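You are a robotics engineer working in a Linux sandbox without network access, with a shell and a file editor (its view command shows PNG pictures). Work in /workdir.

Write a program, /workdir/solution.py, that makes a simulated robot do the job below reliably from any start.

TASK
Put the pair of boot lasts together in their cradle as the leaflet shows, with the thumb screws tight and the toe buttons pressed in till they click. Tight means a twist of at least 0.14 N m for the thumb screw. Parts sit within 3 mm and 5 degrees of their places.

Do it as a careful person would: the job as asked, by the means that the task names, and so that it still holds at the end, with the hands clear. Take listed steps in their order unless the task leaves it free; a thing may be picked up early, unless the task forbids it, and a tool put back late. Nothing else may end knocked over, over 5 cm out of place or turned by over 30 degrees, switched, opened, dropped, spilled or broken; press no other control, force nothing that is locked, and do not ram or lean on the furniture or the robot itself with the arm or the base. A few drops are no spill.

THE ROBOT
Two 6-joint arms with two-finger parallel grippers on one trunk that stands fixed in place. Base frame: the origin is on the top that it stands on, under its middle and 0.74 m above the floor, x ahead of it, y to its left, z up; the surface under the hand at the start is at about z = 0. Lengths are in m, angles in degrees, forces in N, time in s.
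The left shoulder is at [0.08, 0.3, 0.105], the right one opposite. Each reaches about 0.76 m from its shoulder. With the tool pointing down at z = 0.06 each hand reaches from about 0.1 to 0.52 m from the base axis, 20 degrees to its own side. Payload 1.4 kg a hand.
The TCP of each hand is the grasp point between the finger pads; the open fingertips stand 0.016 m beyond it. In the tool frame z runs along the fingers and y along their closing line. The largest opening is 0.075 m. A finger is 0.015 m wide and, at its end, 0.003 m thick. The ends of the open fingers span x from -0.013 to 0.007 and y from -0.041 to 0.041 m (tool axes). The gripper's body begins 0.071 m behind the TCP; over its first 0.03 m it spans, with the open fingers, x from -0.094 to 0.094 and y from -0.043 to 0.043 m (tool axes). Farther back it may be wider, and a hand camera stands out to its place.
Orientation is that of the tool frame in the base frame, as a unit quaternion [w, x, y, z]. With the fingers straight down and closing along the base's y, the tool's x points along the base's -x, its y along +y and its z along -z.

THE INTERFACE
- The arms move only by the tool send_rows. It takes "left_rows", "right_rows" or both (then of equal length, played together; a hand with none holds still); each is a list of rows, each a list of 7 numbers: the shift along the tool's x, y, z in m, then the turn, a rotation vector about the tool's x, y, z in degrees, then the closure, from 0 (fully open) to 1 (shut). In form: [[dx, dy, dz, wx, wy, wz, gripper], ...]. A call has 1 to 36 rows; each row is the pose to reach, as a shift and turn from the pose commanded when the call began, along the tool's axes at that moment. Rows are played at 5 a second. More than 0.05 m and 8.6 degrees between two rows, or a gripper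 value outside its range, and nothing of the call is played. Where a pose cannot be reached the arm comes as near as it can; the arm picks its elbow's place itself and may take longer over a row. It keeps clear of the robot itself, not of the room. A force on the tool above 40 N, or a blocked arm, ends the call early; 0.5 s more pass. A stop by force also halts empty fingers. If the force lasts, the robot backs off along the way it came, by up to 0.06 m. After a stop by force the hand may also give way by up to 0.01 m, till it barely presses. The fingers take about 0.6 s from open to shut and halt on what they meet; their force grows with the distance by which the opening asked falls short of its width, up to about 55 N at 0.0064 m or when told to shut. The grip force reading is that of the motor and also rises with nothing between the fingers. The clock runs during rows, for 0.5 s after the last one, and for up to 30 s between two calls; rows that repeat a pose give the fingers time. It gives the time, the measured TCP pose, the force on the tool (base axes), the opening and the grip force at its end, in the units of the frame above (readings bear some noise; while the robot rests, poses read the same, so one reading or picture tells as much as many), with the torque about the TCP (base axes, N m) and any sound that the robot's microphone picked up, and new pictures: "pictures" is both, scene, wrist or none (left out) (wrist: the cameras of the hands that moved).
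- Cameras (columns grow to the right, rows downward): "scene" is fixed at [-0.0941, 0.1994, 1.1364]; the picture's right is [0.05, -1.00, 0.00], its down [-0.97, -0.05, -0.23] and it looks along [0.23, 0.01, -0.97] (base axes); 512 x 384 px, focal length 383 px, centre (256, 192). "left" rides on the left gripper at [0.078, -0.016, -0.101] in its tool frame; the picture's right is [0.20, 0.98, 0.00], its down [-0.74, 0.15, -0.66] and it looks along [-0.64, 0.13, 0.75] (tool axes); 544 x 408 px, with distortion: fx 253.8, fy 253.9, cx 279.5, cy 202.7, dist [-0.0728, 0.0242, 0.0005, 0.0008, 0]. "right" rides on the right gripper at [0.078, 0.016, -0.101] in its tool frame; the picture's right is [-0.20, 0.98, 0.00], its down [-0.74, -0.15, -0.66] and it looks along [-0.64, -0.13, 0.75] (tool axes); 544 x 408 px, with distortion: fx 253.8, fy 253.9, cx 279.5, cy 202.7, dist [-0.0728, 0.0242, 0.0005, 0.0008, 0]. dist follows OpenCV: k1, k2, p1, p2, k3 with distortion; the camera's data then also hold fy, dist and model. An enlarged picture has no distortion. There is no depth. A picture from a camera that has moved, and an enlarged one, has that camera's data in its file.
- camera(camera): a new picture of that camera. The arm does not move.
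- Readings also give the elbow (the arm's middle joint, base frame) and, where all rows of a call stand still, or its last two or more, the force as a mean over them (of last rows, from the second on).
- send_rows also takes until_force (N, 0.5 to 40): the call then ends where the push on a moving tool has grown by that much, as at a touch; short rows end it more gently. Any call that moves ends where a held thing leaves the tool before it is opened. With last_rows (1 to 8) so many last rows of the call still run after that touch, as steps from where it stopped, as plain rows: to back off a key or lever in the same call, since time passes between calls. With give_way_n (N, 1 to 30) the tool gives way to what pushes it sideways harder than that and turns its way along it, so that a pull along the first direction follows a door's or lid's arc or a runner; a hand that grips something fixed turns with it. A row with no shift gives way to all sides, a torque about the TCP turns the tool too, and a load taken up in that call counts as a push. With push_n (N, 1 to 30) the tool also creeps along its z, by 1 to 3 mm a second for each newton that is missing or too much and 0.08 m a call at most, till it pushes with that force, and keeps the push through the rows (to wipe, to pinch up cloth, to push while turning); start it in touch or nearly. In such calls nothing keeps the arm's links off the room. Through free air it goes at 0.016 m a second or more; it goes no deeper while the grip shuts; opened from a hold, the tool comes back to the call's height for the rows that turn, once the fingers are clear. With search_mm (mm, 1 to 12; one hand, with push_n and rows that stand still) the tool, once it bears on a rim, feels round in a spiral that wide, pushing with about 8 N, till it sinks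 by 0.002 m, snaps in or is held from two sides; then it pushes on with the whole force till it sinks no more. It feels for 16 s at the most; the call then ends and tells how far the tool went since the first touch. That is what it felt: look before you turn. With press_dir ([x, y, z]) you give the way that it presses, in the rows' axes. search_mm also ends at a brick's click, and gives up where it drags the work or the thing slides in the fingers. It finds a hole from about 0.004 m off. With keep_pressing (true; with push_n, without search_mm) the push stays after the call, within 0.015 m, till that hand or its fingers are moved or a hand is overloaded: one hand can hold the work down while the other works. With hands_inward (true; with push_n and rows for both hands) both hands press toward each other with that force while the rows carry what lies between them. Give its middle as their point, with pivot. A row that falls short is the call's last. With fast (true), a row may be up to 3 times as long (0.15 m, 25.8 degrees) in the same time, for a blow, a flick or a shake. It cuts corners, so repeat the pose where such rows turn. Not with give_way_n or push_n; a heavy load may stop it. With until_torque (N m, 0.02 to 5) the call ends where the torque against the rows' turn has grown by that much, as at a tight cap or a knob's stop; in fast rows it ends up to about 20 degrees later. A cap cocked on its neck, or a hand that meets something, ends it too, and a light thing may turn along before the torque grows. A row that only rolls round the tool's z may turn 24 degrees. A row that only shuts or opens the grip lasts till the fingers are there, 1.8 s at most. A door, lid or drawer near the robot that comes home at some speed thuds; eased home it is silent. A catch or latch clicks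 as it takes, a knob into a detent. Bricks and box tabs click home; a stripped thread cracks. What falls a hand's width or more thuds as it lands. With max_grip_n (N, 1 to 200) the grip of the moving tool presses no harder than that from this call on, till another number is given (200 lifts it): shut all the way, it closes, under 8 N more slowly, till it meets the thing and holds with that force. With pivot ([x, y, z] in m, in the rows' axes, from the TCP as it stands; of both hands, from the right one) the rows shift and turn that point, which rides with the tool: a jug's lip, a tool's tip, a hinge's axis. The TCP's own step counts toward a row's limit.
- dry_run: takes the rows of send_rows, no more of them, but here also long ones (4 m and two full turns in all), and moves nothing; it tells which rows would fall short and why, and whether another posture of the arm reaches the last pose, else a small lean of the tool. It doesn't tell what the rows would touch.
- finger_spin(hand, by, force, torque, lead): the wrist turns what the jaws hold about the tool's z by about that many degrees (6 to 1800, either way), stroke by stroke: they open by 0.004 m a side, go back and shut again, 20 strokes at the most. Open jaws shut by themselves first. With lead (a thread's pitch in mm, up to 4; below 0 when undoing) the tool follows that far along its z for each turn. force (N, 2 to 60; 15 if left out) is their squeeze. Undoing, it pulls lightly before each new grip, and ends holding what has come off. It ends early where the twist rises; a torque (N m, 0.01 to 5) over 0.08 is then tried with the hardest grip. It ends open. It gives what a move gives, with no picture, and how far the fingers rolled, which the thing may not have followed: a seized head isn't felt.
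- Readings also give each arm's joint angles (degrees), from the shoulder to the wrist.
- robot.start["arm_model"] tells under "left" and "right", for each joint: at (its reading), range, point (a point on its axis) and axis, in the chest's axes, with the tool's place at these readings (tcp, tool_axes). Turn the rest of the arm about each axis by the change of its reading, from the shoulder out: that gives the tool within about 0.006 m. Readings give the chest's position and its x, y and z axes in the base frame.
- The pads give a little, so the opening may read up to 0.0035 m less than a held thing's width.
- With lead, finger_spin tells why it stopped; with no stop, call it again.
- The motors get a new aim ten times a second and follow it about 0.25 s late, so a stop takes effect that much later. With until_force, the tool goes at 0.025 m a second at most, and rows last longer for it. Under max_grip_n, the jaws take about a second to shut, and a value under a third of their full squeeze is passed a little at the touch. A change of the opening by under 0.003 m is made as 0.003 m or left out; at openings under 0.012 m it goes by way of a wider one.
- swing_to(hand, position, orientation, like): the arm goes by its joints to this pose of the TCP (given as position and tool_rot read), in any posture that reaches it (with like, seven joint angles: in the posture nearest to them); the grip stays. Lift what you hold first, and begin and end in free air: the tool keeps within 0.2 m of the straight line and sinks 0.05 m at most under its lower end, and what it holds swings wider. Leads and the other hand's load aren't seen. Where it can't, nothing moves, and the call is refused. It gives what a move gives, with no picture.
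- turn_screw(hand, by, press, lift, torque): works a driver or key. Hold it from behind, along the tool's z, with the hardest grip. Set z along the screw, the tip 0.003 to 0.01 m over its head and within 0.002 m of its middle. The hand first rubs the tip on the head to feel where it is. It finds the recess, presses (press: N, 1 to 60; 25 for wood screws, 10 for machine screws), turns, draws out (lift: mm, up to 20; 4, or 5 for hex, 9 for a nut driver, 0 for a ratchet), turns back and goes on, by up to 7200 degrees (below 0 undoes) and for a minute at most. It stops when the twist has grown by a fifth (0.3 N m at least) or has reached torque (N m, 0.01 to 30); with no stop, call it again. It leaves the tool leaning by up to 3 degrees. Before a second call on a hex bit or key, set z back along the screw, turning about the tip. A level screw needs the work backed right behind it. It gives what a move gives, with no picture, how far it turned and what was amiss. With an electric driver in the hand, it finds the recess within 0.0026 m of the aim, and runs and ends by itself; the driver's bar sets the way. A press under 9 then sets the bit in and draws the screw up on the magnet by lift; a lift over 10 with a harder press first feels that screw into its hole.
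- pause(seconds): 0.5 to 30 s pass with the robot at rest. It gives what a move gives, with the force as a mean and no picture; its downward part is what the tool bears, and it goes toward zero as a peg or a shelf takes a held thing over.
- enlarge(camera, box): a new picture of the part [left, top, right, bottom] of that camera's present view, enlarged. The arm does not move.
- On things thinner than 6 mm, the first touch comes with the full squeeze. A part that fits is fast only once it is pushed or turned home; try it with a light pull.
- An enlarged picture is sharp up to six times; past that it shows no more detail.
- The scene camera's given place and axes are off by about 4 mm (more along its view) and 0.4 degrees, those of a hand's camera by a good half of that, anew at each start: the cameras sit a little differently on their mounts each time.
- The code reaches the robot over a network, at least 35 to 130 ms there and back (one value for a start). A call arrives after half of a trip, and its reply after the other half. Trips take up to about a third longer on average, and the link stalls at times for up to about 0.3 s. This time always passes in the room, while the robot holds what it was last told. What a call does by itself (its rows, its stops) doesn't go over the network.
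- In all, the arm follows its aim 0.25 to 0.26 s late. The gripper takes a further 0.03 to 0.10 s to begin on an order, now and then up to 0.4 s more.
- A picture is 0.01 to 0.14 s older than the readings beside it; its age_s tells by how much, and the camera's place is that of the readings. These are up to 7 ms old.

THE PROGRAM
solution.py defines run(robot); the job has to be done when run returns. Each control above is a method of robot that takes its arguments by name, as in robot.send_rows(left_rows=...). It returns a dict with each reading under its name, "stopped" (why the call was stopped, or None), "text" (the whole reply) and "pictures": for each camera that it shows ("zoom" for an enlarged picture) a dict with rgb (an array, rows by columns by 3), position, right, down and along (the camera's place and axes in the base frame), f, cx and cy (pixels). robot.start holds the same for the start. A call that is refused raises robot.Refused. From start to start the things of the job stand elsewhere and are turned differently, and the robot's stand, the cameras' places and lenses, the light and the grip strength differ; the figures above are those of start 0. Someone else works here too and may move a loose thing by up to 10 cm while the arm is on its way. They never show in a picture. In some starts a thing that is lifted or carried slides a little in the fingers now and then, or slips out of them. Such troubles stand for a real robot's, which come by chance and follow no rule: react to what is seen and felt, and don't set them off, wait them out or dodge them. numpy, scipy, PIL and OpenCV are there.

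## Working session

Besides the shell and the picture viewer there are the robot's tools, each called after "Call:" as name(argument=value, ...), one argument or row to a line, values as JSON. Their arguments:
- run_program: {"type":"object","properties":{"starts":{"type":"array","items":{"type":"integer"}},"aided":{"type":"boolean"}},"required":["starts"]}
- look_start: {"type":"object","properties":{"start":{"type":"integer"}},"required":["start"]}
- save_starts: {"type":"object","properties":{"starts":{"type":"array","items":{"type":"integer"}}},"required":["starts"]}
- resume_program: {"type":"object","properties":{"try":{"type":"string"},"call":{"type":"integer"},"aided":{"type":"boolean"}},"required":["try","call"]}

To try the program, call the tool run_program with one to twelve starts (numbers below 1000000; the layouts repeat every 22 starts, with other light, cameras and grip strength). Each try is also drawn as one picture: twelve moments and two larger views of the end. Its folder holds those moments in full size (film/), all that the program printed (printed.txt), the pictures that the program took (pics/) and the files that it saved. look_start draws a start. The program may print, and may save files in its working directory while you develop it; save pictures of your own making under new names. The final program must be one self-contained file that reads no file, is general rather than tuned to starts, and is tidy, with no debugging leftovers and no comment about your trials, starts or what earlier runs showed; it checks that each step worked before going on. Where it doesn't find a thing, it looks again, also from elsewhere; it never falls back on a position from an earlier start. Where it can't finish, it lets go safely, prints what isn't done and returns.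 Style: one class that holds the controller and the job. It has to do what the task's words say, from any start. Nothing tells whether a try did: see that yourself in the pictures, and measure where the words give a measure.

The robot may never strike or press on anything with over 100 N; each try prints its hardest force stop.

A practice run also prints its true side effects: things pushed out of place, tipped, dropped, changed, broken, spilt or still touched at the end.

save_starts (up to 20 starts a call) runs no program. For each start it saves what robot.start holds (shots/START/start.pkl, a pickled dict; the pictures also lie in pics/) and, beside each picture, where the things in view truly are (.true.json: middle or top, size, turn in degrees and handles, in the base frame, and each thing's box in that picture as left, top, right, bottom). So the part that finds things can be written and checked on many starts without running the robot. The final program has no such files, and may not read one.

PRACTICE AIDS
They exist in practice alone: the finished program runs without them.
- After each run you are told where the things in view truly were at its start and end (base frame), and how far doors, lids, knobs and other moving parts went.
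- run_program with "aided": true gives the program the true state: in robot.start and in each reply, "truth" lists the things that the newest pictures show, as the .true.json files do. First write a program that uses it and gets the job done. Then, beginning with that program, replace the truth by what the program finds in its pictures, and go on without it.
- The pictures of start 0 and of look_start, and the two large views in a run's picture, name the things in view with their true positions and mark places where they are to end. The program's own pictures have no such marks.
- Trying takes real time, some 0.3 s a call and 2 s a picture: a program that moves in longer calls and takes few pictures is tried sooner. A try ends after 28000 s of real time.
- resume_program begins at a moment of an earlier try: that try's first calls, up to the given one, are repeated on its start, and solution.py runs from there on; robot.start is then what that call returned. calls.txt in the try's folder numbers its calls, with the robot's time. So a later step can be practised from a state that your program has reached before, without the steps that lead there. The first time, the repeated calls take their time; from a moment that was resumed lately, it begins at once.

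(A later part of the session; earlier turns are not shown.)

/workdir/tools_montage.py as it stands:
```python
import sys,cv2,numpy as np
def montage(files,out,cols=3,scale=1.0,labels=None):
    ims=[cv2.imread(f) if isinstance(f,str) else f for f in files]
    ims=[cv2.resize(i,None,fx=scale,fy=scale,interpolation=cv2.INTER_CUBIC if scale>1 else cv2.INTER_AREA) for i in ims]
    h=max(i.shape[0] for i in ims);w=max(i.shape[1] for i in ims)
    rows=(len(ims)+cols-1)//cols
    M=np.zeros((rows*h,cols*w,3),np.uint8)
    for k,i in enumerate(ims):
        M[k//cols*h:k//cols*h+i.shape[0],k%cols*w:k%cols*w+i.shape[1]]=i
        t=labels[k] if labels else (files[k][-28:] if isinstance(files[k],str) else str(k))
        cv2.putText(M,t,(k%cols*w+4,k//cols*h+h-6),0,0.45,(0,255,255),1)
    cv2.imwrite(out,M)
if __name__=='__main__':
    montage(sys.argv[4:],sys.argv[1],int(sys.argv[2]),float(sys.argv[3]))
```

```bash
cd /workdir; cat src/b_shapes.py
```

```text
# ----------------------------------------------------------------------------------------------------- shapes

# Cross-sections of the left last: distance from the heel, height, then the left and the right flank at LEVELS.
LEVELS = np.array([0, 0.07, 0.18, 0.32, 0.48, 0.64, 0.78, 0.9, 0.97, 1])
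SECTIONS = np.array("""
      0.0 45.9    4.2   4.3   4.4   4.3   4.0   3.5   3.0   2.5   2.1   1.9
                 -4.2  -4.3  -4.3  -4.2  -3.8  -3.3  -2.8  -2.3  -2.0  -1.7
      3.8 77.4   12.8  13.4  13.8  13.6  12.5  10.8   9.1   7.5   6.5   5.9
                -12.6 -13.3 -13.7 -13.4 -12.3 -10.7  -9.0  -7.4  -6.4  -5.9
     15.0 98.0   23.1  24.4  25.0  24.5  22.9  20.1  17.1  14.3  12.3  11.1
                -23.0 -24.3 -25.0 -24.5 -22.8 -20.0 -17.0 -14.3 -12.3 -11.1
     35.0 98.0   28.5  30.4  31.2  30.6  28.4  25.0  21.1  17.7  15.3  13.8
                -28.3 -30.2 -31.0 -30.4 -28.2 -24.8 -21.0 -17.6 -15.2 -13.7
     60.6 98.0   29.3  31.2  32.1  31.4  29.2  25.7  21.8  18.2  15.8  14.2
                -28.4 -30.3 -31.0 -30.4 -28.1 -24.7 -21.1 -17.7 -15.4 -13.7
     88.2 98.0   30.3  32.4  33.3  32.8  30.3  26.7  22.5  19.0  16.5  14.7
                -27.4 -29.3 -30.1 -29.7 -27.5 -24.1 -20.4 -17.2 -14.9 -13.3
    103.3 98.0   32.6  34.3  35.4  34.9  32.4  28.3  24.1  20.2  17.5  15.7
                -27.1 -28.8 -30.1 -29.7 -27.5 -23.8 -20.1 -16.8 -14.6 -13.3
    115.1 97.9   34.4  36.5  37.3  36.5  34.0  29.9  25.4  21.4  18.5  16.6
                -27.2 -29.3 -30.1 -29.6 -27.5 -24.2 -20.5 -17.2 -14.9 -13.3
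    137.0 84.7   38.7  40.6  41.1  40.4  37.9  34.4  29.3  24.3  20.4  17.9
                -30.6 -32.5 -33.0 -32.4 -30.4 -27.6 -23.4 -19.3 -16.2 -14.2
    155.1 72.8   43.1  44.8  45.3  44.4  41.8  37.8  32.8  26.6  21.2  17.7
                -36.1 -37.6 -38.1 -37.4 -35.3 -31.9 -27.5 -22.0 -17.3 -14.4
    171.2 61.9   45.1  46.6  47.1  46.3  43.9  40.1  34.7  27.2  20.1  15.3
                -41.1 -42.6 -42.9 -42.2 -40.0 -36.5 -31.7 -24.7 -18.2 -13.8
    190.6 49.3   44.1  45.5  45.9  45.3  43.1  39.8  34.4  26.6  18.8  14.0
                -45.4 -46.7 -47.0 -46.3 -44.0 -40.3 -34.9 -27.5 -20.0 -15.6
    215.5 39.2   40.3  41.5  41.9  41.3  39.5  36.4  31.8  24.9  17.9  13.8
                -44.1 -45.5 -45.9 -45.2 -43.1 -39.7 -34.7 -27.5 -20.2 -15.8
    240.2 33.3   31.7  32.7  33.0  32.6  31.1  28.7  25.2  19.8  14.4  11.2
                -38.6 -39.6 -40.0 -39.4 -37.6 -34.6 -30.5 -24.4 -18.3 -14.5
    257.3 28.7   20.8  21.6  21.8  21.6  20.6  18.8  16.4  12.5   8.5   6.2
                -28.9 -29.6 -29.7 -29.3 -28.0 -25.7 -22.5 -17.8 -13.2 -10.3
    267.1 22.0   10.8  11.1  11.3  11.2  10.6   9.7   8.4   6.4   4.3   3.2
                -16.9 -17.2 -17.2 -16.9 -16.0 -14.5 -12.7  -9.9  -7.2  -5.5
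    270.3 16.3    3.5   3.4   3.3   3.1   2.9   2.6   2.1   1.6   1.1   0.9
                 -5.5  -5.3  -4.9  -4.5  -4.0  -3.3  -2.4  -1.3  -0.4   0.2
""".split(), float).reshape(-1, 22)
DECK, CROWN, WALL, SLOT, JOINT, STEP = 50, 98, 88.2, 115, 137, 171.2
BORE, SCREW_HOLE, DOWEL, SOCKET, SOCKET_FLOOR = 37, 101, (153.3, 1.9), 220.3, 34.3

# Where each part's origin lies in the finished last.
ORIGINS = {'fore': (192, 0, 0), 'heel': (66, 0, 0), 'instep': (126, 0, DECK), 'screw': (SCREW_HOLE, 0, CROWN + 6),
           'thimble': (BORE, 0, CROWN + 4), 'button': (SOCKET, 0, SOCKET_FLOOR + 6)}
BLOCKS = ('fore', 'heel', 'instep')

# The cradle: half its length and width, its heights, one pocket's outline and where a last's heel lies in it.
PLATE, PLATE_TOP, POCKET_FLOOR = np.array([148, 120]), 12, 5
POCKET = np.array([
    (-135.3, 52), (-131.5, 39.5), (-122, 27), (-104.5, 17), (-80, 11.3), (-55, 10), (-35, 14.3), (-20, 18.7),
    (-2, 23.7), (20, 26.7), (48, 26.7), (75, 26), (100, 25.7), (120.5, 31.7), (132, 43), (136, 52.5), (136, 63),
    (132, 72.5), (120.5, 83.5), (100, 89.5), (75, 90.5), (48, 91.7), (20, 95.7), (-2, 99.5), (-20, 103.3),
    (-35, 105.3), (-55, 104.3), (-80, 100.3), (-104.5, 91.5), (-122, 80), (-131.5, 70), (-135.3, 62)])
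HEEL_IN_CRADLE = (135.3, 58)

# Turned parts: radius and height from the tip up, with the origin in the middle of the head.
PROFILES = {'screw': [(2.2, -59), (2.9, -58), (2.9, -6), (10.2, -6), (11, -5.2), (11, 5), (10, 6)],
            'thimble': [(6, -38), (7, -37), (7, -4), (10.5, -4), (10.5, 3.3), (9.8, 4)],
            'button': [(2.8, -13), (3.8, -12), (3.8, -6), (7, -6), (7, 4), (5, 6)]}
THIMBLE_BORE = 5.2


def circle(x, y, z, radius, corners=20):
    angles = np.arange(corners) * 2 * np.pi / corners
    return np.c_[x + radius * np.cos(angles), y + radius * np.sin(angles), np.broadcast_to(z, corners)]


def rectangle(x0, x1, y0, y1, z):
    return np.array([(x0, y0, z), (x1, y0, z), (x1, y1, z), (x0, y1, z)], float)


def closed(line):
    return np.r_[line, line[:1]]


def flank(along, side, low=0.0, high=CROWN):
    row = np.array([np.interp(along, SECTIONS[:, 0], column) for column in SECTIONS.T])
    heights = low + LEVELS * (min(high, row[1]) - low)
    widths = np.interp(heights, LEVELS * row[1], row[2:12] if side > 0 else row[12:])
    return np.c_[np.full(len(LEVELS), along), widths, heights]


def loft(stations, low=0.0, high=CROWN):
    return np.array([np.r_[flank(along, 1, low, high), flank(along, -1, low, high)[::-1]] for along in stations])


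def ridges(rings, columns=(0, 9, 10, 19)):
    return [rings[:, column] for column in columns]


def heel_model():
    back, front = loft(SECTIONS[:6, 0]), loft([WALL, SLOT], high=DECK)
    skins = [back, front]
    lines = ridges(back, (0, 19)) + ridges(back[2:], (9, 10)) + ridges(front) + [
        back[2, 9:11], back[0, [0, 19]], closed(loft([WALL], DECK)[0]), closed(circle(BORE, 0, CROWN, 7.4)),
        closed(circle(SCREW_HOLE, 0, DECK, 3.3, 12)), closed(rectangle(SLOT, SLOT, -13.5, 13.5, DECK)[1:3])]
    for side in (1, -1):
        outer = [flank(along, side, high=DECK) for along in (SLOT, JOINT)]
        cheek = np.array([np.r_[edge, edge[::-1] * [1, 0, 1] + [0, side * width, 0]]
                          for edge, width in zip(outer, (13.5, 7.95))])
        skins.append(cheek)
        lines += ridges(cheek) + [closed(cheek[1]), cheek[0, [10, 19]]]
    return skins, lines


def instep_model():
    body = loft([WALL + 0.1, *SECTIONS[6:10, 0], STEP - 0.5], low=DECK)
    return [body], ridges(body, (0, 19)) + ridges(body[:3], (9, 10)) + [
        closed(body[0]), closed(body[-1]), closed(circle(SCREW_HOLE, 0, CROWN, 3.6, 12))]


def fore_model():
    deck, toe = loft([JOINT + 0.1, SECTIONS[9, 0], STEP], high=DECK), loft(SECTIONS[10:, 0])
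    tenon = np.array([[(JOINT, neck, z), (end, wide, z), (end, -wide, z), (JOINT, -neck, z)] for z, end, neck, wide in
                      ((0, 115.1, 7.5, 13), (44.3, 115.1, 7.5, 13), (48.9, 116.9, 5.7, 10.8))])
    dowel = np.array([circle(*DOWEL, z, radius, 10) for z, radius in ((DECK, 3.2), (56.3, 3.2), (59.9, 2.2))])
    rim = circle(SOCKET, 0, 0, 11)
    rim[:, 2] = np.interp(rim[:, 0], SECTIONS[:, 0], SECTIONS[:, 1]) + 0.6
    return [deck, toe, tenon, dowel], ridges(deck) + ridges(toe, (0, 19)) + ridges(tenon, range(4)) + [
        closed(deck[0]), toe[-1, [0, 19]], closed(loft([STEP], DECK)[0]), tenon[0], tenon[2], closed(dowel[2]),
        closed(rim)]


def turned_model(kind):
    body = np.array([circle(0, 0, z, radius) for radius, z in PROFILES[kind]])
    rims = (0, 3, -1)
    bore = [closed(circle(0, 0, body[-1, 0, 2], THIMBLE_BORE))] if kind == 'thimble' else []
    return [body], [closed(body[i]) for i in rims] + bore


def triangles_of(rings):
    """Outward triangles of a closed skin over a stack of rings."""
    after = np.roll(rings, -1, 1)
    faces = [np.stack([rings[:-1], after[:-1], after[1:]], -2), np.stack([rings[:-1], after[1:], rings[1:]], -2)]
    for cap in (rings[0, ::-1], rings[-1]):
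        faces.append(np.stack([np.broadcast_to(cap[0], cap[2:].shape), cap[1:-1], cap[2:]], -2))
    faces = np.concatenate([face.reshape(-1, 3, 3) for face in faces])
    return faces if np.linalg.det(faces - rings.mean((0, 1))).sum() > 0 else faces[:, ::-1]


def normals_of(triangles):
    return unit(np.cross(triangles[:, 1] - triangles[:, 0], triangles[:, 2] - triangles[:, 0]))


def segments_of(lines):
    return np.concatenate([np.stack([line[:-1], line[1:]], 1) for line in lines])


def surface_points(triangles, cell):
    weights = grid(np.linspace(0, 1, 16), np.linspace(0, 1, 16))
    weights = np.c_[weights, 1 - weights.sum(1)][weights.sum(1) < 1.001]
    return thin((weights @ triangles).reshape(-1, 3), cell)


def solid(skins, lines):
    """A shape with its triangles, its sharp edges, and its smooth edges with the normals on either side."""
    smooth, between = [], []
    for rings in skins:
        count = (len(rings) - 1) * rings.shape[1]
        facing = normals_of(triangles_of(rings))
        facing = unit(facing[:count] + facing[count:2 * count]).reshape(len(rings) - 1, -1, 3)
        smooth += [np.stack([rings[:-1], rings[1:]], -2), np.stack([rings[1:-1], np.roll(rings[1:-1], -1, 1)], -2)]
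        between += [np.stack([facing, np.roll(facing, 1, 1)], -2), np.stack([facing[:-1], facing[1:]], -2)]
    triangles = np.concatenate([triangles_of(rings) for rings in skins])
    points = surface_points(triangles, 3.5 * MM)
    return Record(triangles=triangles, sharp=segments_of(lines), points=points, sparse=thin(points, 12 * MM),
                  smooth=np.concatenate([edges.reshape(-1, 2, 3) for edges in smooth]),
                  between=np.concatenate([pairs.reshape(-1, 2, 3) for pairs in between]))


def part_shape(kind, side=1):
    """The shape of a part; a block of the last has its origin in the middle of its sole and x toward the toe.

    Seams are those edges that no longer show once the instep block lies flush.
    """
    if kind in PROFILES:
        (skins, lines), origin = turned_model(kind), 0
    else:
        skins, lines = {'heel': heel_model, 'fore': fore_model, 'instep': instep_model}[kind]()
        origin = ORIGINS[kind]
    shape = solid(*([(piece - origin) * [MM, side * MM, MM] for piece in pieces] for pieces in (skins, lines)))
    along, _, height = segments_of(lines).mean(1).T
    depth = np.min([along - WALL, STEP - along, height - DECK], 0)
    shape.seams = (np.abs(depth) < 0.6) & (kind in BLOCKS)
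    return shape


def cradle_relief():
    """Heights of the cradle's half, millimetre by millimetre, with a border of table."""
    relief = np.full((PLATE[1] + 2, 2 * PLATE[0] + 3), PLATE_TOP, np.uint8)
    relief[-1] = relief[:, [0, -1]] = 0
    return cv2.fillPoly(relief, [np.int32(np.round(POCKET + [PLATE[0] + 1, 0]))], POCKET_FLOOR) * MM


RELIEF = cradle_relief()


def cradle_heights(places):
    """Height of the cradle or the table at places given in the cradle's frame."""
    rows, columns = np.abs(places[..., 1]) / MM + 0.5, places[..., 0] / MM + PLATE[0] + 1.5
    return RELIEF[np.minimum(rows.astype(int), len(RELIEF) - 1), columns.astype(int).clip(0, RELIEF.shape[1] - 1)]


def cradle_shape():
    (x, y), top = PLATE * MM, PLATE_TOP * MM
    slab = np.array([rectangle(-x, x, -y, y, z) for z in (0, POCKET_FLOOR * MM)])
    rims = [rectangle(-x, x, -y, y, top)]
    rims += [np.c_[POCKET[::-side] * [MM, side * MM], np.full(len(POCKET), top)] for side in (1, -1)]
    upper = segments_of([closed(rim) for rim in rims])
    lower = upper.copy()
    lower[:4, :, 2], lower[4:, :, 2] = 0, POCKET_FLOOR * MM
    places = grid(np.linspace(-x, x, 75), np.linspace(-y, y, 61))
    points = np.c_[places, cradle_heights(places)]
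    return Record(triangles=triangles_of(slab), upper=upper, lower=lower, points=points, sparse=thin(points, 0.02),
                  outward=unit(np.cross(upper[:, 1] - upper[:, 0], [0, 0, 1])))


def gripper_triangles(opening):
    """The fingers and the gripper's body in the tool frame, as far as they block the hand's camera."""
    half = opening / MM / 2
    finger = np.array([rectangle(back, front, half - 0.5, half + thickness, z) for z, back, front, thickness in (
        (17, -5, 8, 4), (-14, -40, 9, 14), (-45, -80, 10, 24), (-71, -92, 10, 29))])
    body = np.array([rectangle(-92, 18, -half - 38, half + 38, z) for z in (-70, -100)])
    return np.concatenate([triangles_of(rings * MM) for rings in (finger, finger * [1, -1, 1], body)])


def hand_spheres(side, opening):
    """Spheres (x, y, z, radius) in the tool frame that cover the hand and its camera."""
    half = opening / MM / 2
    rows = ((14, 2, (-2, 1.5, 5)), (9, 3, (4, -2, -8)), (2, 4, (3, -6, -15)), (-8, 6, (1, -12, -24)),
            (-20, 8, (-1, -18, -36)), (-34, 11, (-4, -28, -52)), (-48, 10, (-80,)), (-58, 14, (-7, -40, -76)))
    fingers = [(x, sign * (half + radius), z, radius) for z, radius, xs in rows for x in xs for sign in (1, -1)]
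    body = [(x, y, -86, 22) for x in (-12, -44, -74) for y in (-25, 25)]
    return np.array(fingers + body + [(-44, 0, -120, 37), (85, -16 * side, -108, 21), (40, -8 * side, -115, 14)]) * MM


def leeway(spheres):
    """The gap that the hand's spheres need: the farther from the fingertips, the less sure their place."""
    return 0.5 * MM + 0.035 * norm(spheres[:, :3] - [0, 0, 0.012])


# Spheres that stand for the blocks where they may hide something.
BULK = {'heel': np.array([(-30, 0, 30, 38), (-10, 0, 70, 36), (35, 0, 25, 38)]) * MM,
        'fore': np.array([(-25, 0, 18, 44), (25, 0, 8, 42)]) * MM, 'instep': np.array([(-8, 0, 14, 38)]) * MM}

# Spheres that cover the upper arm, the forearm and the wrist, by link.
ARM_SPHERES = {1: np.array([(0, 0, z, 44) for z in (140, 200, 264)]) * MM,
               2: np.array([(x, 0, 60, radius) for x, radius in ((45, 45), (115, 33), (180, 33), (245, 42))]) * MM,
               3: np.array([(0, 0, -74, 40), (52, 0, -65, 36)]) * MM}


def sphere_points(spheres):
    directions = unit(grid(*[np.linspace(-1, 1, 6)] * 3))
    return thin((spheres[:, None, :3] + spheres[:, None, 3:] * directions).reshape(-1, 3), 8 * MM)


def stand_points():
    """The feet of the two arms and the camera post between them."""
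    spheres = [(-0.27 * z, 0, z, 0.03) for z in np.arange(0.1, 0.7, 0.025)]
    spheres += [(0, 0, z, 0.047) for z in (0, 0.025, 0.05, 0.07)]
    spheres += [(0.06, 0.3 * side, z, 0.04) for side in (1, -1) for z in (0, 0.025, 0.05, 0.08, 0.105)]
    plates = [grid(np.linspace(0.024, 0.096, 13), side * np.linspace(0.2, 0.4, 34), [0.003]) for side in (1, -1)]
    return np.concatenate([sphere_points(np.array(spheres))] + plates)


def segment_distance(points, start, end):
    along = np.subtract(end, start)
    return norm(points - start - np.clip((points - start) @ along / (along @ along), 0, 1)[..., None] * along)


# The robot keeps a stouter hand than the true one off its own body; these spheres stand for it.
GUARDED = np.array([(1, -2, 4, 23), (-19, -2, -28, 32), (-18, 1, -74, 53), (-65, -1, -76, 53), (-44, 0, -163, 46),
                    (89, -20, -111, 25), (18, -4, -78, 25)]) * MM


def guard_gap(q):
    """Roughly how far either hand may still go toward its shoulder, its foot, the post or its upper arm."""
    frames = links(1, q)
    centres = apply(frames[-1], GUARDED[:, :3])
    distances = [segment_distance(centres, (0.06, 0.3, 0), (0.06, 0.3, 0.103)) - 0.05,
                 norm((np.abs(centres - [0.059, 0.3, 0]) - [0.024, 0.096, 0.046]).clip(0)),
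                 segment_distance(centres, (0.013, 0, 0), (-0.177, 0, 0.7)) - 0.013,
                 segment_distance(centres, (0, 0, 0), (0, 0, 0.047)) - 0.035,
                 segment_distance(apply(inverse(frames[1]), centres), (0, 0, 0), (0, 0, 0.264)) - 0.028]
    return (np.min(distances, 0) - GUARDED[:, 3]).min(-1)
```

```bash
cd /workdir; cat src/c_vision.py
```

```text
# ----------------------------------------------------------------------------------------------------- vision

# The cells of the maps of the table, and the heights at which room is mapped and blocks are sought.
CELL = 8 * MM
CELLS = np.stack(np.meshgrid(np.arange(-0.12, 0.72, CELL), np.arange(-0.75, 0.9, CELL), 0, indexing='ij'), -1)[:, :, 0]
PLACES = CELLS[6:-10:3, ::3].reshape(-1, 3)
ROOM_LEVELS = np.array([2, 14, 26, 38, 50]) * MM
BLOCK_LEVELS = np.array([8, 28, 55, 82]) * MM


def layers(heights):
    return CELLS + np.multiply.outer(heights, [0, 0, 1])[:, None, None]


def cells_under(points):
    cells = np.round((points[..., :2] - CELLS[0, 0, :2]) / CELL).clip(0, np.array(CELLS.shape[:2]) - 1)
    return tuple(np.moveaxis(cells.astype(int), -1, 0))


def footprint(points):
    """The cells under these points and next to them."""
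    mask = np.zeros(CELLS.shape[:2], np.uint8)
    mask[cells_under(points)] = 1
    return cv2.dilate(mask, np.ones((3, 3))) > 0


def make_view(picture):
    """An undistorted picture with its edge features and its reported camera pose."""
    rgb = picture['rgb']
    centre = np.array([picture['cx'], picture['cy']]) - 0.5
    if 'dist' in picture:
        bent, straight = (np.array([[picture['f'], 0, centre[0]], [0, fy, centre[1]], [0, 0, 1]])
                          for fy in (picture['fy'], picture['f']))
        maps = cv2.initUndistortRectifyMap(bent, np.array(picture['dist'], float), None, straight,
                                           rgb.shape[1::-1], cv2.CV_32FC1)
        rgb = cv2.remap(rgb, *maps, cv2.INTER_CUBIC, borderMode=cv2.BORDER_REPLICATE)
    axes = Rotation.from_matrix(np.c_[picture['right'], picture['down'], picture['along']]).as_matrix()
    return Record(rgb=cv2.GaussianBlur(rgb, (0, 0), 0.7), focal=picture['f'], centre=centre, tints={},
                  size=np.array(rgb.shape[1::-1]), reported=pose(axes, picture['position']))


def project(view, points):
    """Pixels of points in the camera's frame; those behind the camera fall far outside."""
    depth = points[..., 2:]
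    return np.where(depth > 0.02, view.focal * points[..., :2] / np.maximum(depth, 0.02) + view.centre, -1e4)


def in_picture(view, pixels, border=3):
    return np.all((pixels >= border) & (pixels < view.size - 1 - border), -1)


def sample(image, pixels):
    """Image values at pixels (rows x columns x 2)."""
    return cv2.remap(image, pixels.astype(np.float32), None, cv2.INTER_LINEAR, borderMode=cv2.BORDER_REPLICATE)


def ramp(values, zero, one):
    return np.clip((values - zero) / (one - zero), 0, 1)


def shades(view):
    """Logarithms of red over green and of blue over green, which depend little on shadow, and of the brightness."""
    logs = np.log(view.rgb.astype(np.float32) + 8)
    return np.stack([logs[..., 0] - logs[..., 1], logs[..., 2] - logs[..., 1], logs[..., 1]], -1)


def tint(view, name):
    """How well each pixel fits a material's colour, from 0 to 255; colours are judged against the table's."""
    if name not in view.tints:
        red, blue, light = np.moveaxis(shades(view) - np.float32(view.source.table), -1, 0)
        rules = {'table': lambda: ramp(np.hypot(red, 0.85 * blue), 0.06, 0.04) * ramp(light, -1.1, -0.9),
                 'green': lambda: ramp(red, -0.05, -0.15) * ramp(blue, -0.1, -0.3),
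                 'brown': lambda: ramp(red, 0.05, 0.1) * ramp(red, 0.4, 0.3) * ramp(abs(blue + 0.08), 0.25, 0.17),
                 'red': lambda: ramp(red, 0.35, 0.5) * ramp(blue + 0.25 * red, -0.05, 0.1),
                 'blue': lambda: ramp(blue - red, 0.4, 0.6),
                 'brass': lambda: ramp(blue, -0.3, -0.55) * ramp(red, -0.02, 0.08) * ramp(red, 0.6, 0.45),
                 'pale': lambda: ramp(blue, -0.02, 0.04) * ramp(light, -0.5, -0.3),
                 'grey': lambda: ramp(blue - red, 0.06, 0.12) * ramp(np.hypot(red, blue), 0.4, 0.3) * ramp(light, -1.3, -1),
                 'work': lambda: np.maximum(tint(view, 'green'), tint(view, 'brown')) / 255,
                 'steel': lambda: np.ones_like(red),
                 'hollow': lambda: ramp(cv2.morphologyEx(light, cv2.MORPH_BLACKHAT, np.ones((27, 27))), 0.45, 0.75)}
        view.tints[name] = np.round(255 * rules[name]()).astype(np.uint8)
    return view.tints[name]


def ground(view):
    """How well each pixel fits the table or the cradle."""
    return np.maximum(tint(view, 'table'), tint(view, 'brown'))


def silhouette(view, triangles):
    """The pixels that triangles in the camera's frame cover."""
    mask = np.zeros(view.size[::-1], np.uint8)
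    for corners in np.round(project(view, triangles[triangles[..., 2].min(1) > 0.021])).astype(np.int32):
        cv2.fillConvexPoly(mask, corners, 255)
    return mask


def seen_at(view, image, points):
    """Values from 0 to 1 that an image of the view has at points of the room; 0 outside it."""
    pixels = project(view, apply(inverse(view.camera), points.reshape(-1, 3)))
    columns, rows = np.round(pixels).clip(0, view.size - 1).astype(int).T
    return (in_picture(view, pixels, 1) * image[rows, columns] / np.float32(255)).reshape(points.shape[:-1])


def at_height(view, pixel, height):
    """Where the ray through a pixel comes down to a height; far off if it doesn't."""
    ray = view.camera[:3, :3] @ np.r_[(pixel - view.centre) / view.focal, 1]
    return view.camera[:3, 3] + ray * (view.camera[2, 3] - height) / max(-ray[2], 0.01)


def best_matches(maps, weights, points, yaws):
    """Match a template, given by points with x, y and the number of a map, to maps of the table.

    Yields the places where it matches, best first; for each a list of scores and poses over the yaws, best first.
    """
    scores, half = [], int(norm(points[:, :2]).max() / CELL) + 2
    for yaw in yaws:
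        cells = np.round(points[:, :2] @ turn(Z, yaw)[:2, :2].T / CELL).astype(int) + half
        kernels = np.zeros((len(maps), 2 * half + 1, 2 * half + 1), np.float32)
        np.add.at(kernels, (points[:, 2].astype(int), *cells.T), weights)
        scores.append(sum(cv2.filter2D(layer, -1, kernel, borderType=cv2.BORDER_CONSTANT)
                          for layer, kernel in zip(maps, kernels) if kernel.any()))
    scores, cells = np.reshape(scores, (len(yaws), -1)), CELLS.reshape(-1, 3)
    for _ in range(4):
        distances = norm(cells - cells[scores.max(0).argmax()])
        near = np.flatnonzero(distances < 0.04)
        best = near[scores[:, near].argmax(1)]
        yield sorted([(row[i], shift(*cells[i]) @ turn(Z, yaw)) for row, i, yaw in zip(scores, best, yaws)],
                     key=lambda match: -match[0])
        scores[:, distances < 0.07] = -1


def block_template(shape):
    """Points within a block at each of BLOCK_LEVELS, and points just outside it, with their weights."""
    points, weights, step = [], [], CELL / 2
    places = grid(*[np.arange(-0.1, 0.1, step)] * 2)
    for level, height in enumerate(BLOCK_LEVELS):
        solid_there = shape.points[shape.points[:, 2] > height, :2]
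        distance = cKDTree(np.r_[solid_there, [[9, 9]]]).query(places)[0]
        below = cKDTree(shape.points[:, :2]).query(places)[0]
        inside, outside = distance < 2.5 * MM, (distance > 7 * MM) & (below < 0.015)
        points.append(np.c_[places, np.full(len(places), level)][inside | outside])
        weights.append(np.where(inside, 1, -0.5)[inside | outside])
    weights = np.concatenate(weights)
    return weights / weights.clip(0).sum(), np.concatenate(points)


def hidden(points, triangles, slack=1.2 * MM):
    """Which points the triangles hide; both are in the camera's frame."""
    normals = np.cross(triangles[:, 1] - triangles[:, 0], triangles[:, 2] - triangles[:, 0])
    offsets = np.sum(normals * triangles[:, 0], 1)
    facing = offsets < -1e-12
    triangles, normals, offsets = triangles[facing], normals[facing], offsets[facing]
    rays = unit(points).astype(np.float32)
    within = np.ones((len(points), len(triangles)), bool)
    for corner in range(3):
        within &= rays @ unit(np.cross(triangles[:, corner], triangles[:, corner - 2])).T.astype(np.float32) < 1e-5
    ray, face = np.nonzero(within)
    distance = offsets[face] / np.minimum(np.sum(rays[ray] * normals[face], 1), -1e-20)
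    out = np.zeros(len(points), bool)
    out[ray[distance < norm(points[ray]) - slack]] = True
    return out


def cradle_edges(shape, eye, focal):
    """The cradle's rims, and the feet of those walls that show wide enough."""
    to_eye = eye - shape.upper[:, 0]
    ahead = np.sum(shape.outward * to_eye, 1)
    width = focal * ahead * (shape.upper[:, 0, 2] - shape.lower[:, 0, 2]) / norm(to_eye) ** 2
    outer = np.arange(len(width)) < 4
    return np.r_[shape.upper[(width < 0) | (width > 3)], shape.lower[(width > 3) | (outer & (width >= 0))]]


def outline(view, thing, place, blockers):
    """Points on the edges that a thing shows at this place in the camera's frame, and the edges' directions."""
    if thing.kind == 'work':
        return np.moveaxis(thing.edges[in_picture(view, project(view, apply(place, thing.edges[:, 0])))], 1, 0)
    shape, eye = thing.shape, inverse(place)[:3, 3]
    if thing.kind == 'cradle':
        edges = cradle_edges(shape, eye, view.focal)
        lift = np.zeros((len(edges), 3))
    else:
        facing = np.sum(shape.between * (eye - shape.smooth.mean(1))[:, None], -1) > 0
        rim = facing[:, 0] != facing[:, 1]
        sharp = shape.sharp[~(shape.seams & thing.cover.seated)]
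        edges = np.r_[sharp, shape.smooth[rim]]
        lift = np.r_[np.zeros((len(sharp), 3)), shape.between[rim].sum(1) * 0.1 * MM]
    ends = apply(place, edges)
    lengths = np.minimum(view.focal * norm(np.cross(unit(ends[:, 0]), unit(ends[:, 1]))), 1000)
    total = np.cumsum(lengths)
    marks = np.arange(0.5, total[-1], np.clip(total[-1] / 700, 2, 7))
    edge = np.searchsorted(total, marks)
    directions = edges[edge, 1] - edges[edge, 0]
    points = edges[edge, 1] - directions * ((total[edge] - marks) / lengths[edge])[:, None]
    seen = apply(place, points + lift[edge])
    shown = in_picture(view, project(view, seen))
    shown[shown] = ~hidden(seen[shown], np.r_[apply(place, shape.triangles), blockers])
    return points[shown], unit(directions[shown])


def edge_geometry(view, place, points, directions):
    """Pixels of edge points, the edges' normals in the picture, and how a twist moves the edges along them."""
    seen = apply(place, points)
    pixels = project(view, seen)
    normals = unit(project(view, seen + 1e-4 * directions @ place[:3, :3].T) - pixels)[:, ::-1] * [1, -1]
    slopes = view.focal / seen[:, 2:] * np.c_[normals, -np.sum(normals * seen[:, :2], 1) / seen[:, 2]]
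    return pixels, normals, np.c_[slopes, np.cross(seen, slopes)]


def edge_strength(view, thing, points, pixels, normals, reach):
    """Contrast along each normal, and how far the thing's colour borders on it."""
    across = pixels[:, None] + np.arange(-reach - 2, reach + 3)[:, None] * normals[:, None]
    along = normals[:, None, ::-1] * [1, -1]
    red, green, blue = np.moveaxis(sum(sample(view.rgb, across + k * along) / 3.0 for k in (-1.3, 0, 1.3)), -1, 0)
    features = np.stack([(red + green + blue) / 3, 2 * (green - red), 1.2 * (green - blue)], -1)
    light = cv2.blur(features[..., 0], (9, 1))[:, 2:-2] + 15
    colour = sample(tint(view, thing.colour), across) / 255
    colour = np.maximum(colour[:, :-4], colour[:, 4:])
    if thing.kind == 'screw':
        colour[points[:, 2] < -6.5 * MM] = 1
    return norm(features[:, 3:-1] - features[:, 1:-3]) / light, 0.25 + 0.75 * colour


DRAWS = np.r_[np.zeros((1, 6)), np.random.default_rng(0).normal(size=(1200, 6))]
FEWEST_EDGE_POINTS, GOOD_SHARE = 16, 0.6


def search_edges(view, thing, place, doubt, blockers):
    """The place within the doubt that puts most of the outline on edges, found from coarse to fine."""
    limit = np.inf
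    for _ in range(5):
        points, directions = outline(view, thing, place, blockers)
        if len(points) < FEWEST_EDGE_POINTS:
            break
        step = 1 + len(points) // 220
        points, directions = points[::step], directions[::step]
        pixels, normals, motion = edge_geometry(view, place, points, directions)
        narrowed = np.linalg.inv(np.linalg.inv(doubt) + motion.T @ motion / len(points) / limit ** 2)
        twists = DRAWS @ np.linalg.cholesky((narrowed + narrowed.T) / 2).T
        offsets = motion @ twists.T
        scatter = offsets.std()
        if scatter < 1:
            break
        reach = int(min(3 * scatter + 3, 90))
        contrast, colour = edge_strength(view, thing, points, pixels, normals, reach)
        scores = (np.minimum(contrast / 0.2, 1) * colour).astype(np.float32)
        scores = cv2.dilate(scores, np.ones((1, 1 + 2 * int(scatter / 6)), np.uint8))
        scores = cv2.GaussianBlur(scores, (0, 1), max(0.7, scatter / 6))
        scores -= scores.mean(1, keepdims=True)
        scores[:, [0, -1]] = 0
        columns = np.clip(np.round(offsets).astype(int) + reach, 0, 2 * reach)
        place = from_twist(twists[np.take_along_axis(scores, columns, 1).sum(0).argmax()]) @ place
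        limit = scatter / 4.5
    return place


def fit_edges(view, thing, expected, doubt, blockers):
    """Fit a thing's outline to the picture, near the place expected in the camera's frame.

    Gives the place, what the edges tell about a twist of it (information and pull), and the share that matched.
    """
    place = search_edges(view, thing, expected, doubt, blockers)
    prior = np.linalg.inv(doubt)
    for widening in (2.5, 1.4, 1):
        points, directions = outline(view, thing, place, blockers)
        if len(points) < FEWEST_EDGE_POINTS:
            return None
        pixels, normals, motion = edge_geometry(view, place, points, directions)
        tolerance = max(0.8, 0.3 * MM * view.focal / np.median(apply(place, points)[:, 2]))
        reach = int(2 * tolerance * widening + 2)
        contrast, colour = edge_strength(view, thing, points, pixels, normals, reach)
        before, middle, after = contrast[:, :-2], contrast[:, 1:-1], contrast[:, 2:]
        steps = np.arange(1 - reach, reach)
        worth = (middle >= before) * (middle > after) * ramp(middle, 0.02, 0.11) * colour[:, 1:-1]
        best = np.arange(len(points)), np.argmax(worth * middle ** 0.3 * np.exp(-2 * (steps / reach) ** 2), 1)
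        fraction = np.clip((before - after)[best] / np.minimum(2 * (before - 2 * middle + after)[best], -1e-6), -1, 1)
        targets = pixels + (steps[best[1]] + fraction)[:, None] * normals
        for _ in range(4):
            pixels, _, motion = edge_geometry(view, place, points, directions)
            errors = np.sum((targets - pixels) * normals, 1)
            matched = worth[best] / (1 + (errors / (1.5 * tolerance * widening)) ** 2) ** 2
            weighted = motion.T * matched / (2.5 * tolerance ** 2)
            information, pull = weighted @ motion, weighted @ errors
            twist = np.linalg.solve(information + prior, pull + prior @ to_twist(expected @ inverse(place)))
            place, pull = from_twist(twist) @ place, pull - information @ twist
    return Record(place=place, information=information, pull=pull, share=matched.mean(), count=len(points),
                  points=points, matched=matched)
```

```bash
cd /workdir; cat src/d_state.py; cat dev/lib.py | head -80
```

```text
# ------------------------------------------------------------------------------------------------- the robot's job

COLOURS = {'cradle': 'brown', 'heel': 'green', 'fore': 'green', 'instep': 'green', 'screw': 'brass',
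           'thimble': 'steel', 'button': None}

# Patches that give a small part away: their tint, if not the part's own colour, their area, how far the part's origin
# lies above them, and the tilts at which the part can rest, with the patch's height. Lengths are in millimetres.
CLUES = {'screw': [Record(tint=None, area=330, rise=0, slack=1, rests=((82, 11), (180, 6), (0, 62)))],
         'thimble': [Record(tint='hollow', area=65, rise=-4, slack=1, rests=((0, 42),)),
                     Record(tint='grey', area=480, rise=15, slack=3, rests=((84, 9), (180, 19)))],
         'button': [Record(tint=None, area=200, rise=2, slack=1, rests=((90, 7), (180, 8), (0, 11)))]}

# The twist that a screw is given (N m), its thread's pitch (mm) and the forces tried on a button (N).
TWIST, PITCH, PUSHES = 0.22, 1.0, (14, 19, 25)
EMPTY = 0.003
HOPELESS = 30
LEAFLET_SLOPE, BACK_EDGE = 1.46, -0.04
SAFE_HEIGHT = 0.11
PARKED = {'left': np.array([0., -10, 60, 70, 90, 0]), 'right': np.array([20., -10, 60, 70, 90, 0])}

# What is unknown of an arm, with standard deviations: for each joint its offset, its give under one N m, its play
# and a part that drifts as the arm moves; then the twists by which its foot and its camera's seat are off.
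OFFSET, GIVE, PLAY, DRIFT, FOOT, SEAT = (slice(6 * i, 6 * i + 6) for i in range(6))
DRIFT_SIZE = np.array([0.12, 0.06, 0.07, 0.1, 0.12, 0.12])
ARM_DOUBT = np.r_[1, 1, 1, 2.5, 2.5, 3, 0.01, 0.1, 0.1, 0.6, 0.6, 0.01, [0.08] * 6, DRIFT_SIZE,
                  np.sqrt(np.diag(spread((1, 1, 2.5), (0.4, 0.6, 0.01)))), np.sqrt(np.diag(spread(2, 0.25)))]
USUAL_ERRORS = np.where(np.arange(36) == PLAY.start, -0.12, 0)

# By how many degrees a joint's command has to lead before the joint slips, and the force that tells of a touch (N).
STICKING, TOUCH = 0.3, 12

# How many degrees an arm keeps from postures in which it has failed, and how far the guard's model may be off.
SHUNNED, GUARD_DOUBT = 8, 6 * MM

# How far the hand goes, roughly, for one degree of each joint.
JOINT_LEVERS = np.array([0.4, 0.4, 0.35, 0.25, 0.2, 0.13]) * DEGREE


class LastAssembler:
    """Drives the two arms and puts the lasts together."""

    def __init__(self, robot):
        self.robot = robot
        self.random = np.random.default_rng(0)
        self.doubt = np.zeros((0, 0))
        self.scene = Record(name='scene', errors=np.zeros(6), sightings=0,
                            slot=self.new_slot(np.diag(spread(8, 0.4))))
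        self.arms = [Record(name=name, side=side, errors=USUAL_ERRORS.copy(), slot=self.new_slot(ARM_DOUBT ** 2),
                            q=None, sense=np.zeros(6), command=None, sag=np.zeros(6), grip=0.0, opening=FULL_OPENING,
                            held=None, hold=None, barred=[], sightings=0) for name, side in SIDES.items()]
        self.busy, self.latched, self.surveyed = self.arms[0], False, False
        self.cradle = self.new_thing('cradle', 'cradle', 0)
        self.parts = [self.new_thing(f'{name} {kind}', kind, side) for kind in ORIGINS for name, side in SIDES.items()]
        for part in self.parts:
            part.holds = [hold_of(part, *sizes) for sizes in HOLDS[part.kind]]
            part.cover = self.pair('instep')[part.side < 0]
        for source in self.arms + [self.scene]:
            source.table, source.samples = np.array([0.06, -0.18, 4.9]), []
        self.stand = stand_points()
        self.clear = np.zeros((len(ROOM_LEVELS), *CELLS.shape[:2]), bool)
        self.clear[:, CELLS[:, 0, 0] < BACK_EDGE] = True
        self.no_leaflet, self.table_votes = np.zeros(CELLS.shape[1], bool), np.zeros(CELLS.shape[1])
        self.wall, self.far, self.clutter, self.daring = 0.41, 0.4, None, 0.0
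        self.views, self.unmapped, self.dismissed = [], [], []
        self.unsearched = np.ones(len(PLACES))
        self.note(robot.start)

    def new_slot(self, variances):
        """Room in the filter for some more unknowns."""
        size = len(self.doubt)
        self.doubt = np.diag(np.r_[np.diag(self.doubt), variances])
        return np.arange(size, len(self.doubt))

    def new_thing(self, name, kind, side):
        return Record(name=name, kind=kind, side=side, pose=None, last_seen=None, holder=None, seated=False, done=False,
                      shape=cradle_shape() if kind == 'cradle' else part_shape(kind, side),
                      colour=COLOURS[kind] or ('red' if side > 0 else 'blue'), slot=self.new_slot(np.ones(6)))

    # ------------------------------------------------------------------------------- what is where

    def known(self):
        return [thing for thing in [self.cradle] + self.parts if thing.pose is not None]

    def world_pose(self, thing):
        return thing.pose if thing.holder is None else self.tool(thing.holder) @ thing.pose

    def misreading(self, arm, q, sense):
        """By how much the joints truly stand off their readings."""
        errors = arm.errors
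        return errors[OFFSET] + errors[GIVE] * weight_torques(arm.side, q) + errors[PLAY] * sense + errors[DRIFT]

    def true_posture(self, arm):
        return arm.q + self.misreading(arm, arm.q, arm.sense)

    def foot(self, arm):
        return shift(*shoulder(arm.side)) @ from_twist(arm.errors[FOOT]) @ shift(*-shoulder(arm.side))

    def tool(self, arm, postures=None):
        """Where the tool truly is, now or in the given true postures."""
        return tool_pose(arm.side, self.true_posture(arm) if postures is None else postures, self.foot(arm))

    def postures(self, arm, tools):
        return posture(arm.side, inverse(self.foot(arm)) @ tools)

    def mount(self, arm):
        return camera_mount(arm.side) @ from_twist(arm.errors[SEAT])

    def note(self, reply):
        """Take in the readings of a reply; the drifting errors are forgotten as the arms move."""
        for arm in self.arms:
            q = np.delete(np.array(reply[f'{arm.name}_joint angles'], float), 2)
            arm.opening = max(0.0, reply[f'{arm.name}_opening'])
            if arm.q is not None and np.abs(q - arm.q).max() > 0.05:
                moved = q - arm.q
                arm.sense = np.clip(arm.sense + 5 * moved, -1, 1)
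                kept = np.exp(-0.1 - norm(moved) / 30 - np.abs(moved) / 15)
                slot = arm.slot[DRIFT]
                arm.errors[DRIFT] *= kept
                self.doubt[slot] *= kept[:, None]
                self.doubt[:, slot] *= kept
                self.doubt[slot, slot] += (1 - kept ** 2) * DRIFT_SIZE ** 2
            arm.q = q
        for sound in re.findall('snap|click|pop', reply.get('heard') or ''):
            self.latched = sound != 'pop'
        return reply

    def put(self, thing, place, lengths, angles, holder=None):
        """Start a thing's estimate anew; its doubts are in millimetres and degrees along its parent's axes."""
        thing.pose, thing.holder = place, holder
        self.doubt[thing.slot] = 0
        self.doubt[:, thing.slot] = 0
        self.loosen(thing, lengths, angles)

    def loosen(self, thing, lengths, angles):
        axes = twist_map(pose(thing.pose[:3, :3].T))
        axes[5] *= 0.001 if thing.kind in PROFILES else 1
        self.doubt[np.ix_(thing.slot, thing.slot)] += axes @ spread(lengths, angles) @ axes.T

    def loosen_last(self, side, lengths, angles):
        """Allow that all that is seated of a last has shifted together."""
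        effect = np.zeros((len(self.doubt), 6))
        for part in self.parts:
            if part.seated and part.side == side:
                effect[part.slot] = twist_map(inverse(part.pose) @ self.last_frame('instep', side) @ shift(0.13, 0, 0))
        self.doubt += effect @ spread(lengths, angles) @ effect.T

    def unsettle(self, part, degrees):
        """Allow that a held part has swung about the line between the finger pads."""
        axes = twist_map(inverse(part.pose) @ shift(0, 0, 8 * MM))
        self.doubt[np.ix_(part.slot, part.slot)] += axes @ spread(0.5, (0.5, degrees, 0.5)) @ axes.T

    def view_of(self, source, picture):
        view = make_view(picture)
        view.source, view.gripper = source, np.zeros((0, 3, 3))
        if source is not self.scene:
            view.q = posture(source.side, view.reported @ inverse(camera_mount(source.side)))
            view.q = view.q if np.abs(view.q - source.q).max() < 0.6 else source.q
            view.sense, source.q = source.sense, view.q
            view.gripper = apply(inverse(self.mount(source)), gripper_triangles(source.opening))
        view.camera = self.camera_of(view)[0]
        view.open = cv2.erode(255 - silhouette(view, view.gripper), np.ones((7, 7)))
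        return view

    def camera_of(self, view):
        """Where the camera truly was, and how the filter's unknowns twist it in its own frame."""
        source, effect = view.source, np.zeros((6, len(self.doubt)))
        effect[:, source.slot[-6:]] = np.eye(6)
        if source is self.scene:
            return view.reported @ from_twist(source.errors), effect
        frames = links(source.side, view.q + self.misreading(source, view.q, view.sense), self.foot(source))
        camera = frames[-1] @ self.mount(source)
        points, axes = joint_lines(source.side, frames)
        joints = twist_map(inverse(camera)) @ np.c_[np.cross(points, axes), axes].T * DEGREE
        for block, factor in ((OFFSET, 1), (GIVE, weight_torques(source.side, view.q)), (PLAY, view.sense), (DRIFT, 1)):
            effect[:, source.slot[block]] = joints * factor
        effect[:, source.slot[FOOT]] = twist_map(inverse(camera) @ self.foot(source) @ shift(*shoulder(source.side)))
        return camera, effect

    def aim_doubt(self, view):
        """By how many degrees the camera may have pointed elsewhere."""
        view.camera, effect = self.camera_of(view)
        return np.sqrt(np.trace(effect[3:] @ self.doubt @ effect[3:].T)) / DEGREE

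    def expect(self, view, thing):
        """A thing's place in the camera's frame, and how the filter's unknowns twist it."""
        camera, effect = self.camera_of(view)
        if thing.holder is view.source:
            place = inverse(self.mount(thing.holder)) @ thing.pose
            effect[:, thing.holder.slot[:-6]] = 0
        else:
            place = inverse(camera) @ self.world_pose(thing)
        effect[:, thing.slot] = -twist_map(place)
        return place, -effect

    def blockers(self, view, thing, place):
        """Triangles, in the camera's frame, of whatever may stand between the camera and a thing."""
        toward, extent = place[:3, 3], norm(thing.shape.sparse).max()
        triangles = [view.gripper]
        for other in self.known():
            if other is not thing and other is not self.cradle:
                there = inverse(view.camera) @ self.world_pose(other)
                nearest = toward * np.clip(there[:3, 3] @ toward / (toward @ toward), 0, 1)
                if norm(there[:3, 3] - nearest) < extent + norm(other.shape.sparse).max():
                    triangles.append(apply(there, other.shape.triangles))
        return np.concatenate(triangles)

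    def absorb(self, view, thing, fit, looseness=0):
        """Kalman update from a fitted outline, iterated because the first corrections are large."""
        own = twist_map(fit.place)
        pixel = norm(fit.place[:3, 3]) / view.focal
        blur = 0.3 * pixel / np.sqrt(np.var(fit.points, 0).sum())
        flaws = own @ (looseness + spread(0.1 + 0.1 * pixel / MM, 0.06 + blur / DEGREE * np.array(
            [1, 1, 1e3 if thing.kind in PROFILES else 0.5]))) @ own.T
        if thing.kind == 'button':
            top = twist_map(fit.place @ shift(0, 0, 4.5 * MM))
            flaws += top @ spread(0, 10) @ top.T
        scaling = 0.3 * blur if thing.kind == 'cradle' else blur + 0.05 * (thing.kind in PROFILES)
        flaws[:3, :3] += np.outer(fit.place[:3, 3], fit.place[:3, 3]) * scaling ** 2
        softening = np.linalg.inv(np.eye(6) + fit.information @ flaws)
        information, pull = softening @ fit.information, softening @ fit.pull
        done = np.zeros(len(self.doubt))
        for _ in range(3):
            place, effect = self.expect(view, thing)
            cross = self.doubt @ effect.T
            gain = cross @ np.linalg.inv(np.eye(6) + information @ effect @ cross)
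            step = gain @ (information @ (to_twist(fit.place @ inverse(place)) + effect @ done) + pull) - done
            done += step
            for source in self.arms + [self.scene]:
                source.errors += step[source.slot]
            for other in self.known():
                other.pose = other.pose @ from_twist(step[other.slot])
            if np.abs(step).max() < 0.2:
                break
        self.doubt -= gain @ information @ cross.T
        self.doubt = (self.doubt + self.doubt.T) / 2
        view.camera = self.camera_of(view)[0]

    def measure(self, view, thing, lengths=0.5, angles=0.4):
        """Fit a thing in a view, allowing that much beyond the filter's doubt; None if too little of it shows."""
        place, effect = self.expect(view, thing)
        if not in_picture(view, project(view, apply(place, thing.shape.sparse))).any():
            return None
        own = twist_map(place)
        doubt = 1.5 * effect @ self.doubt @ effect.T + own @ spread(lengths, angles) @ own.T
        return fit_edges(view, thing, place, doubt, self.blockers(view, thing, place))

    def try_at(self, view, thing, place, lengths, angles):
        """Fit a thing's shape near a supposed place in the room, whatever is known of the thing itself."""
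        camera, effect = self.camera_of(view)
        local, own = inverse(camera) @ place, twist_map(inverse(camera) @ pose(position=place[:3, 3]))
        doubt = effect @ self.doubt @ effect.T + own @ spread(lengths, angles) @ own.T
        return fit_edges(view, thing, local, doubt, self.blockers(view, thing, local))
import glob,sys,pickle,time,os
sys.path.insert(0,'/workdir')
from tools_montage import montage
_src=''.join(open(f).read() for f in sorted(glob.glob('/workdir/src/[a-w]_*.py')))
open('/workdir/tmp/all_src.py','w').write(_src)
exec(compile(_src,'/workdir/tmp/all_src.py','exec'))
np.set_printoptions(precision=3,suppress=True,linewidth=170)
class Fake:
    def __init__(s,st): s.start=st
def show(view,fits,sc=1.5,gamma=.8):
    im=cv2.resize((255*(view.rgb[...,::-1]/255.)**gamma).astype(np.uint8),None,fx=sc,fy=sc,interpolation=cv2.INTER_CUBIC)
    for f in fits:
        if f is None:continue
        U=(project(view,apply(f.place,f.points))+.5)*sc-.5
        for u,m in zip(U,f.matched):
            if abs(u).max()<3000:cv2.circle(im,tuple(np.round(u*16).astype(int).tolist()),12,(0,255,255) if m>.4 else (0,0,255),-1,cv2.LINE_AA,4)
        cv2.putText(im,'%.2f'%f.share,tuple(np.median(U,0).astype(int).tolist()),0,.5,(255,0,255),2)
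    return im
KINDS={'forepart':'fore','heel part':'heel','instep block':'instep'}
def truth_pose(J,th):
    "-> thing,pose for green parts"
    n=th['name'].split(' ',1)
    if n[-1] not in KINDS:return None,None
    t=[p for p in J.parts if p.name==n[0]+' '+KINDS[n[1]]][0];P=t.shape.points;c=(P.min(0)+P.max(0))/2
    return t,shift(*th['centre'])@turn(Z,th['yaw'])@shift(*-c)
def load(run):
    L,T=pickle.load(open(glob.glob(f'/workdir/runs/{run}*/log.pkl')[0] if '_' not in run else f'/workdir/runs/{run}/log.pkl','rb'))
    for e in L:
        for p in e['pictures'].values():p['rgb']=cv2.imdecode(p['rgb'],-1)
    return L,T
def report(J,T):
    out=['cradle %s sd %s wall %.3f'%(np.round(J.cradle.pose[:3,3]*1000),np.sqrt(np.diag(J.doubt)[J.cradle.slot[:2]]).round(4)*1000,J.wall)]
    for th in T:
        t,P=truth_pose(J,th)
        if t:out.append(t.name[0]+t.kind[0]+(' MISSING' if t.pose is None else ' %s %.1f'%(np.round((J.world_pose(t)[:3,3]-P[:3,3])*1000).astype(int),rotation_vector(inverse(P)@J.world_pose(t))[2]/DEGREE)))
    for p in J.parts[6:]:
        if p.pose is None:out.append(p.name+' MISSING');continue
        W=J.world_pose(p);z=np.array(PROFILES[p.kind])[:,1];c=apply(W,np.array([[0,0,(z.min()+z.max())/2*MM]]))[0]
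        th=min([t for t in T if p.kind in t['name']] or T,key=lambda t:norm(t['centre']-c))
        out.append('%s%s %s tilt %d/%d'%(p.name[0],p.kind[0],np.round((c-th['centre'])*1000).astype(int),np.arccos(W[2,2].clip(-1,1))/DEGREE,th.get('tilt',0)))
    return '; '.join(out)
def mapimg(J,sc=4):
    h=np.logical_and.accumulate(~J.clear).sum(0);im=cv2.applyColorMap((h*50).astype(np.uint8),cv2.COLORMAP_JET)
    c=J.clutter_points();c=c[(c[:,2]>.06)&(c[:,0]<J.far+.25)]
    if len(c):im[footprint(c)]=200
    im=cv2.resize(im,None,fx=sc,fy=sc,interpolation=0)
    for t in J.known():
        for u in ((apply(J.world_pose(t),t.shape.points)[:,:2]-CELLS[0,0,:2])/CELL*sc+sc/2).astype(int).tolist():cv2.circle(im,u[::-1],0,(60,90,140) if t.kind=='cradle' else (0,255,0) if t.kind in BLOCKS else (255,255,255),-1)
    return np.ascontiguousarray(im[::-1,::-1])
class Replay:
    "feeds logged pictures; a zoom is the logged one if it covers the box's middle, else an upscaled crop"
    def __init__(s,L): s.L=L;s.start=L[0];s.i=0
    def camera(s,camera): return s.L[s.i]
    def enlarge(s,camera,box):
        c=np.add(box[:2],box[2:])/2
        for e in s.L[s.i+1:]:
            if e['call']!='enlarge':break
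            b=e['kw']['box']
            if norm(np.add(b[:2],b[2:])/2-c)<.15*(b[2]-b[0]):return e
        p=dict(s.L[s.i]['pictures'][camera]);v=make_view(p);x0,y0,x1,y1=box;k=544/(x1-x0)
        p.pop('dist',0);p['rgb']=cv2.resize(v.rgb[y0:y1,x0:x1],(544,int(round((y1-y0)*k))),interpolation=cv2.INTER_CUBIC);p['f']*=k;p['cx']=(p['cx']-x0)*k;p['cy']=(p['cy']-y0)*k
        return {'pictures':{'zoom':p}}
def replay(L,hook=None,log=None,end=None,prep=None):
    R=Replay(L);J=LastAssembler(R)
    if log:J.log=log
    if prep:prep(J)
    for i,e in enumerate(L[1:end],1):
        R.i=i
        if 'left_opening' in e:J.note(e)
        elif e['call']=='camera':
            v=J.observe({'scene':J.scene,'left':J.arms[0],'right':J.arms[1]}[e['kw']['camera']]);v.i=i
            if hook:hook(J,v,e)
    return J
def loadJ(path):
    J=LastAssembler(Fake(pickle.load(open('/workdir/shots/0/start.pkl','rb'))));fresh=J.parts;J.__dict__.update(pickle.load(open('/workdir/runs/'+path,'rb')))
    for p,f in zip(J.parts,fresh):p.shape,p.holds=f.shape,f.holds;p.cover=J.parts[4+(p.side<0)];p.__dict__.setdefault('last_seen',None)
    for a in J.arms:a.__dict__.setdefault('barred',[])
    return J
def angs(T):return 'tilt %d roll %d'%(np.degrees(np.arctan2(T[2,0],-T[2,2])),np.degrees(np.arcsin(T[2,1])))
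def why(J,p,n=6,tools=None,rise=LIFT,arms=None):
```

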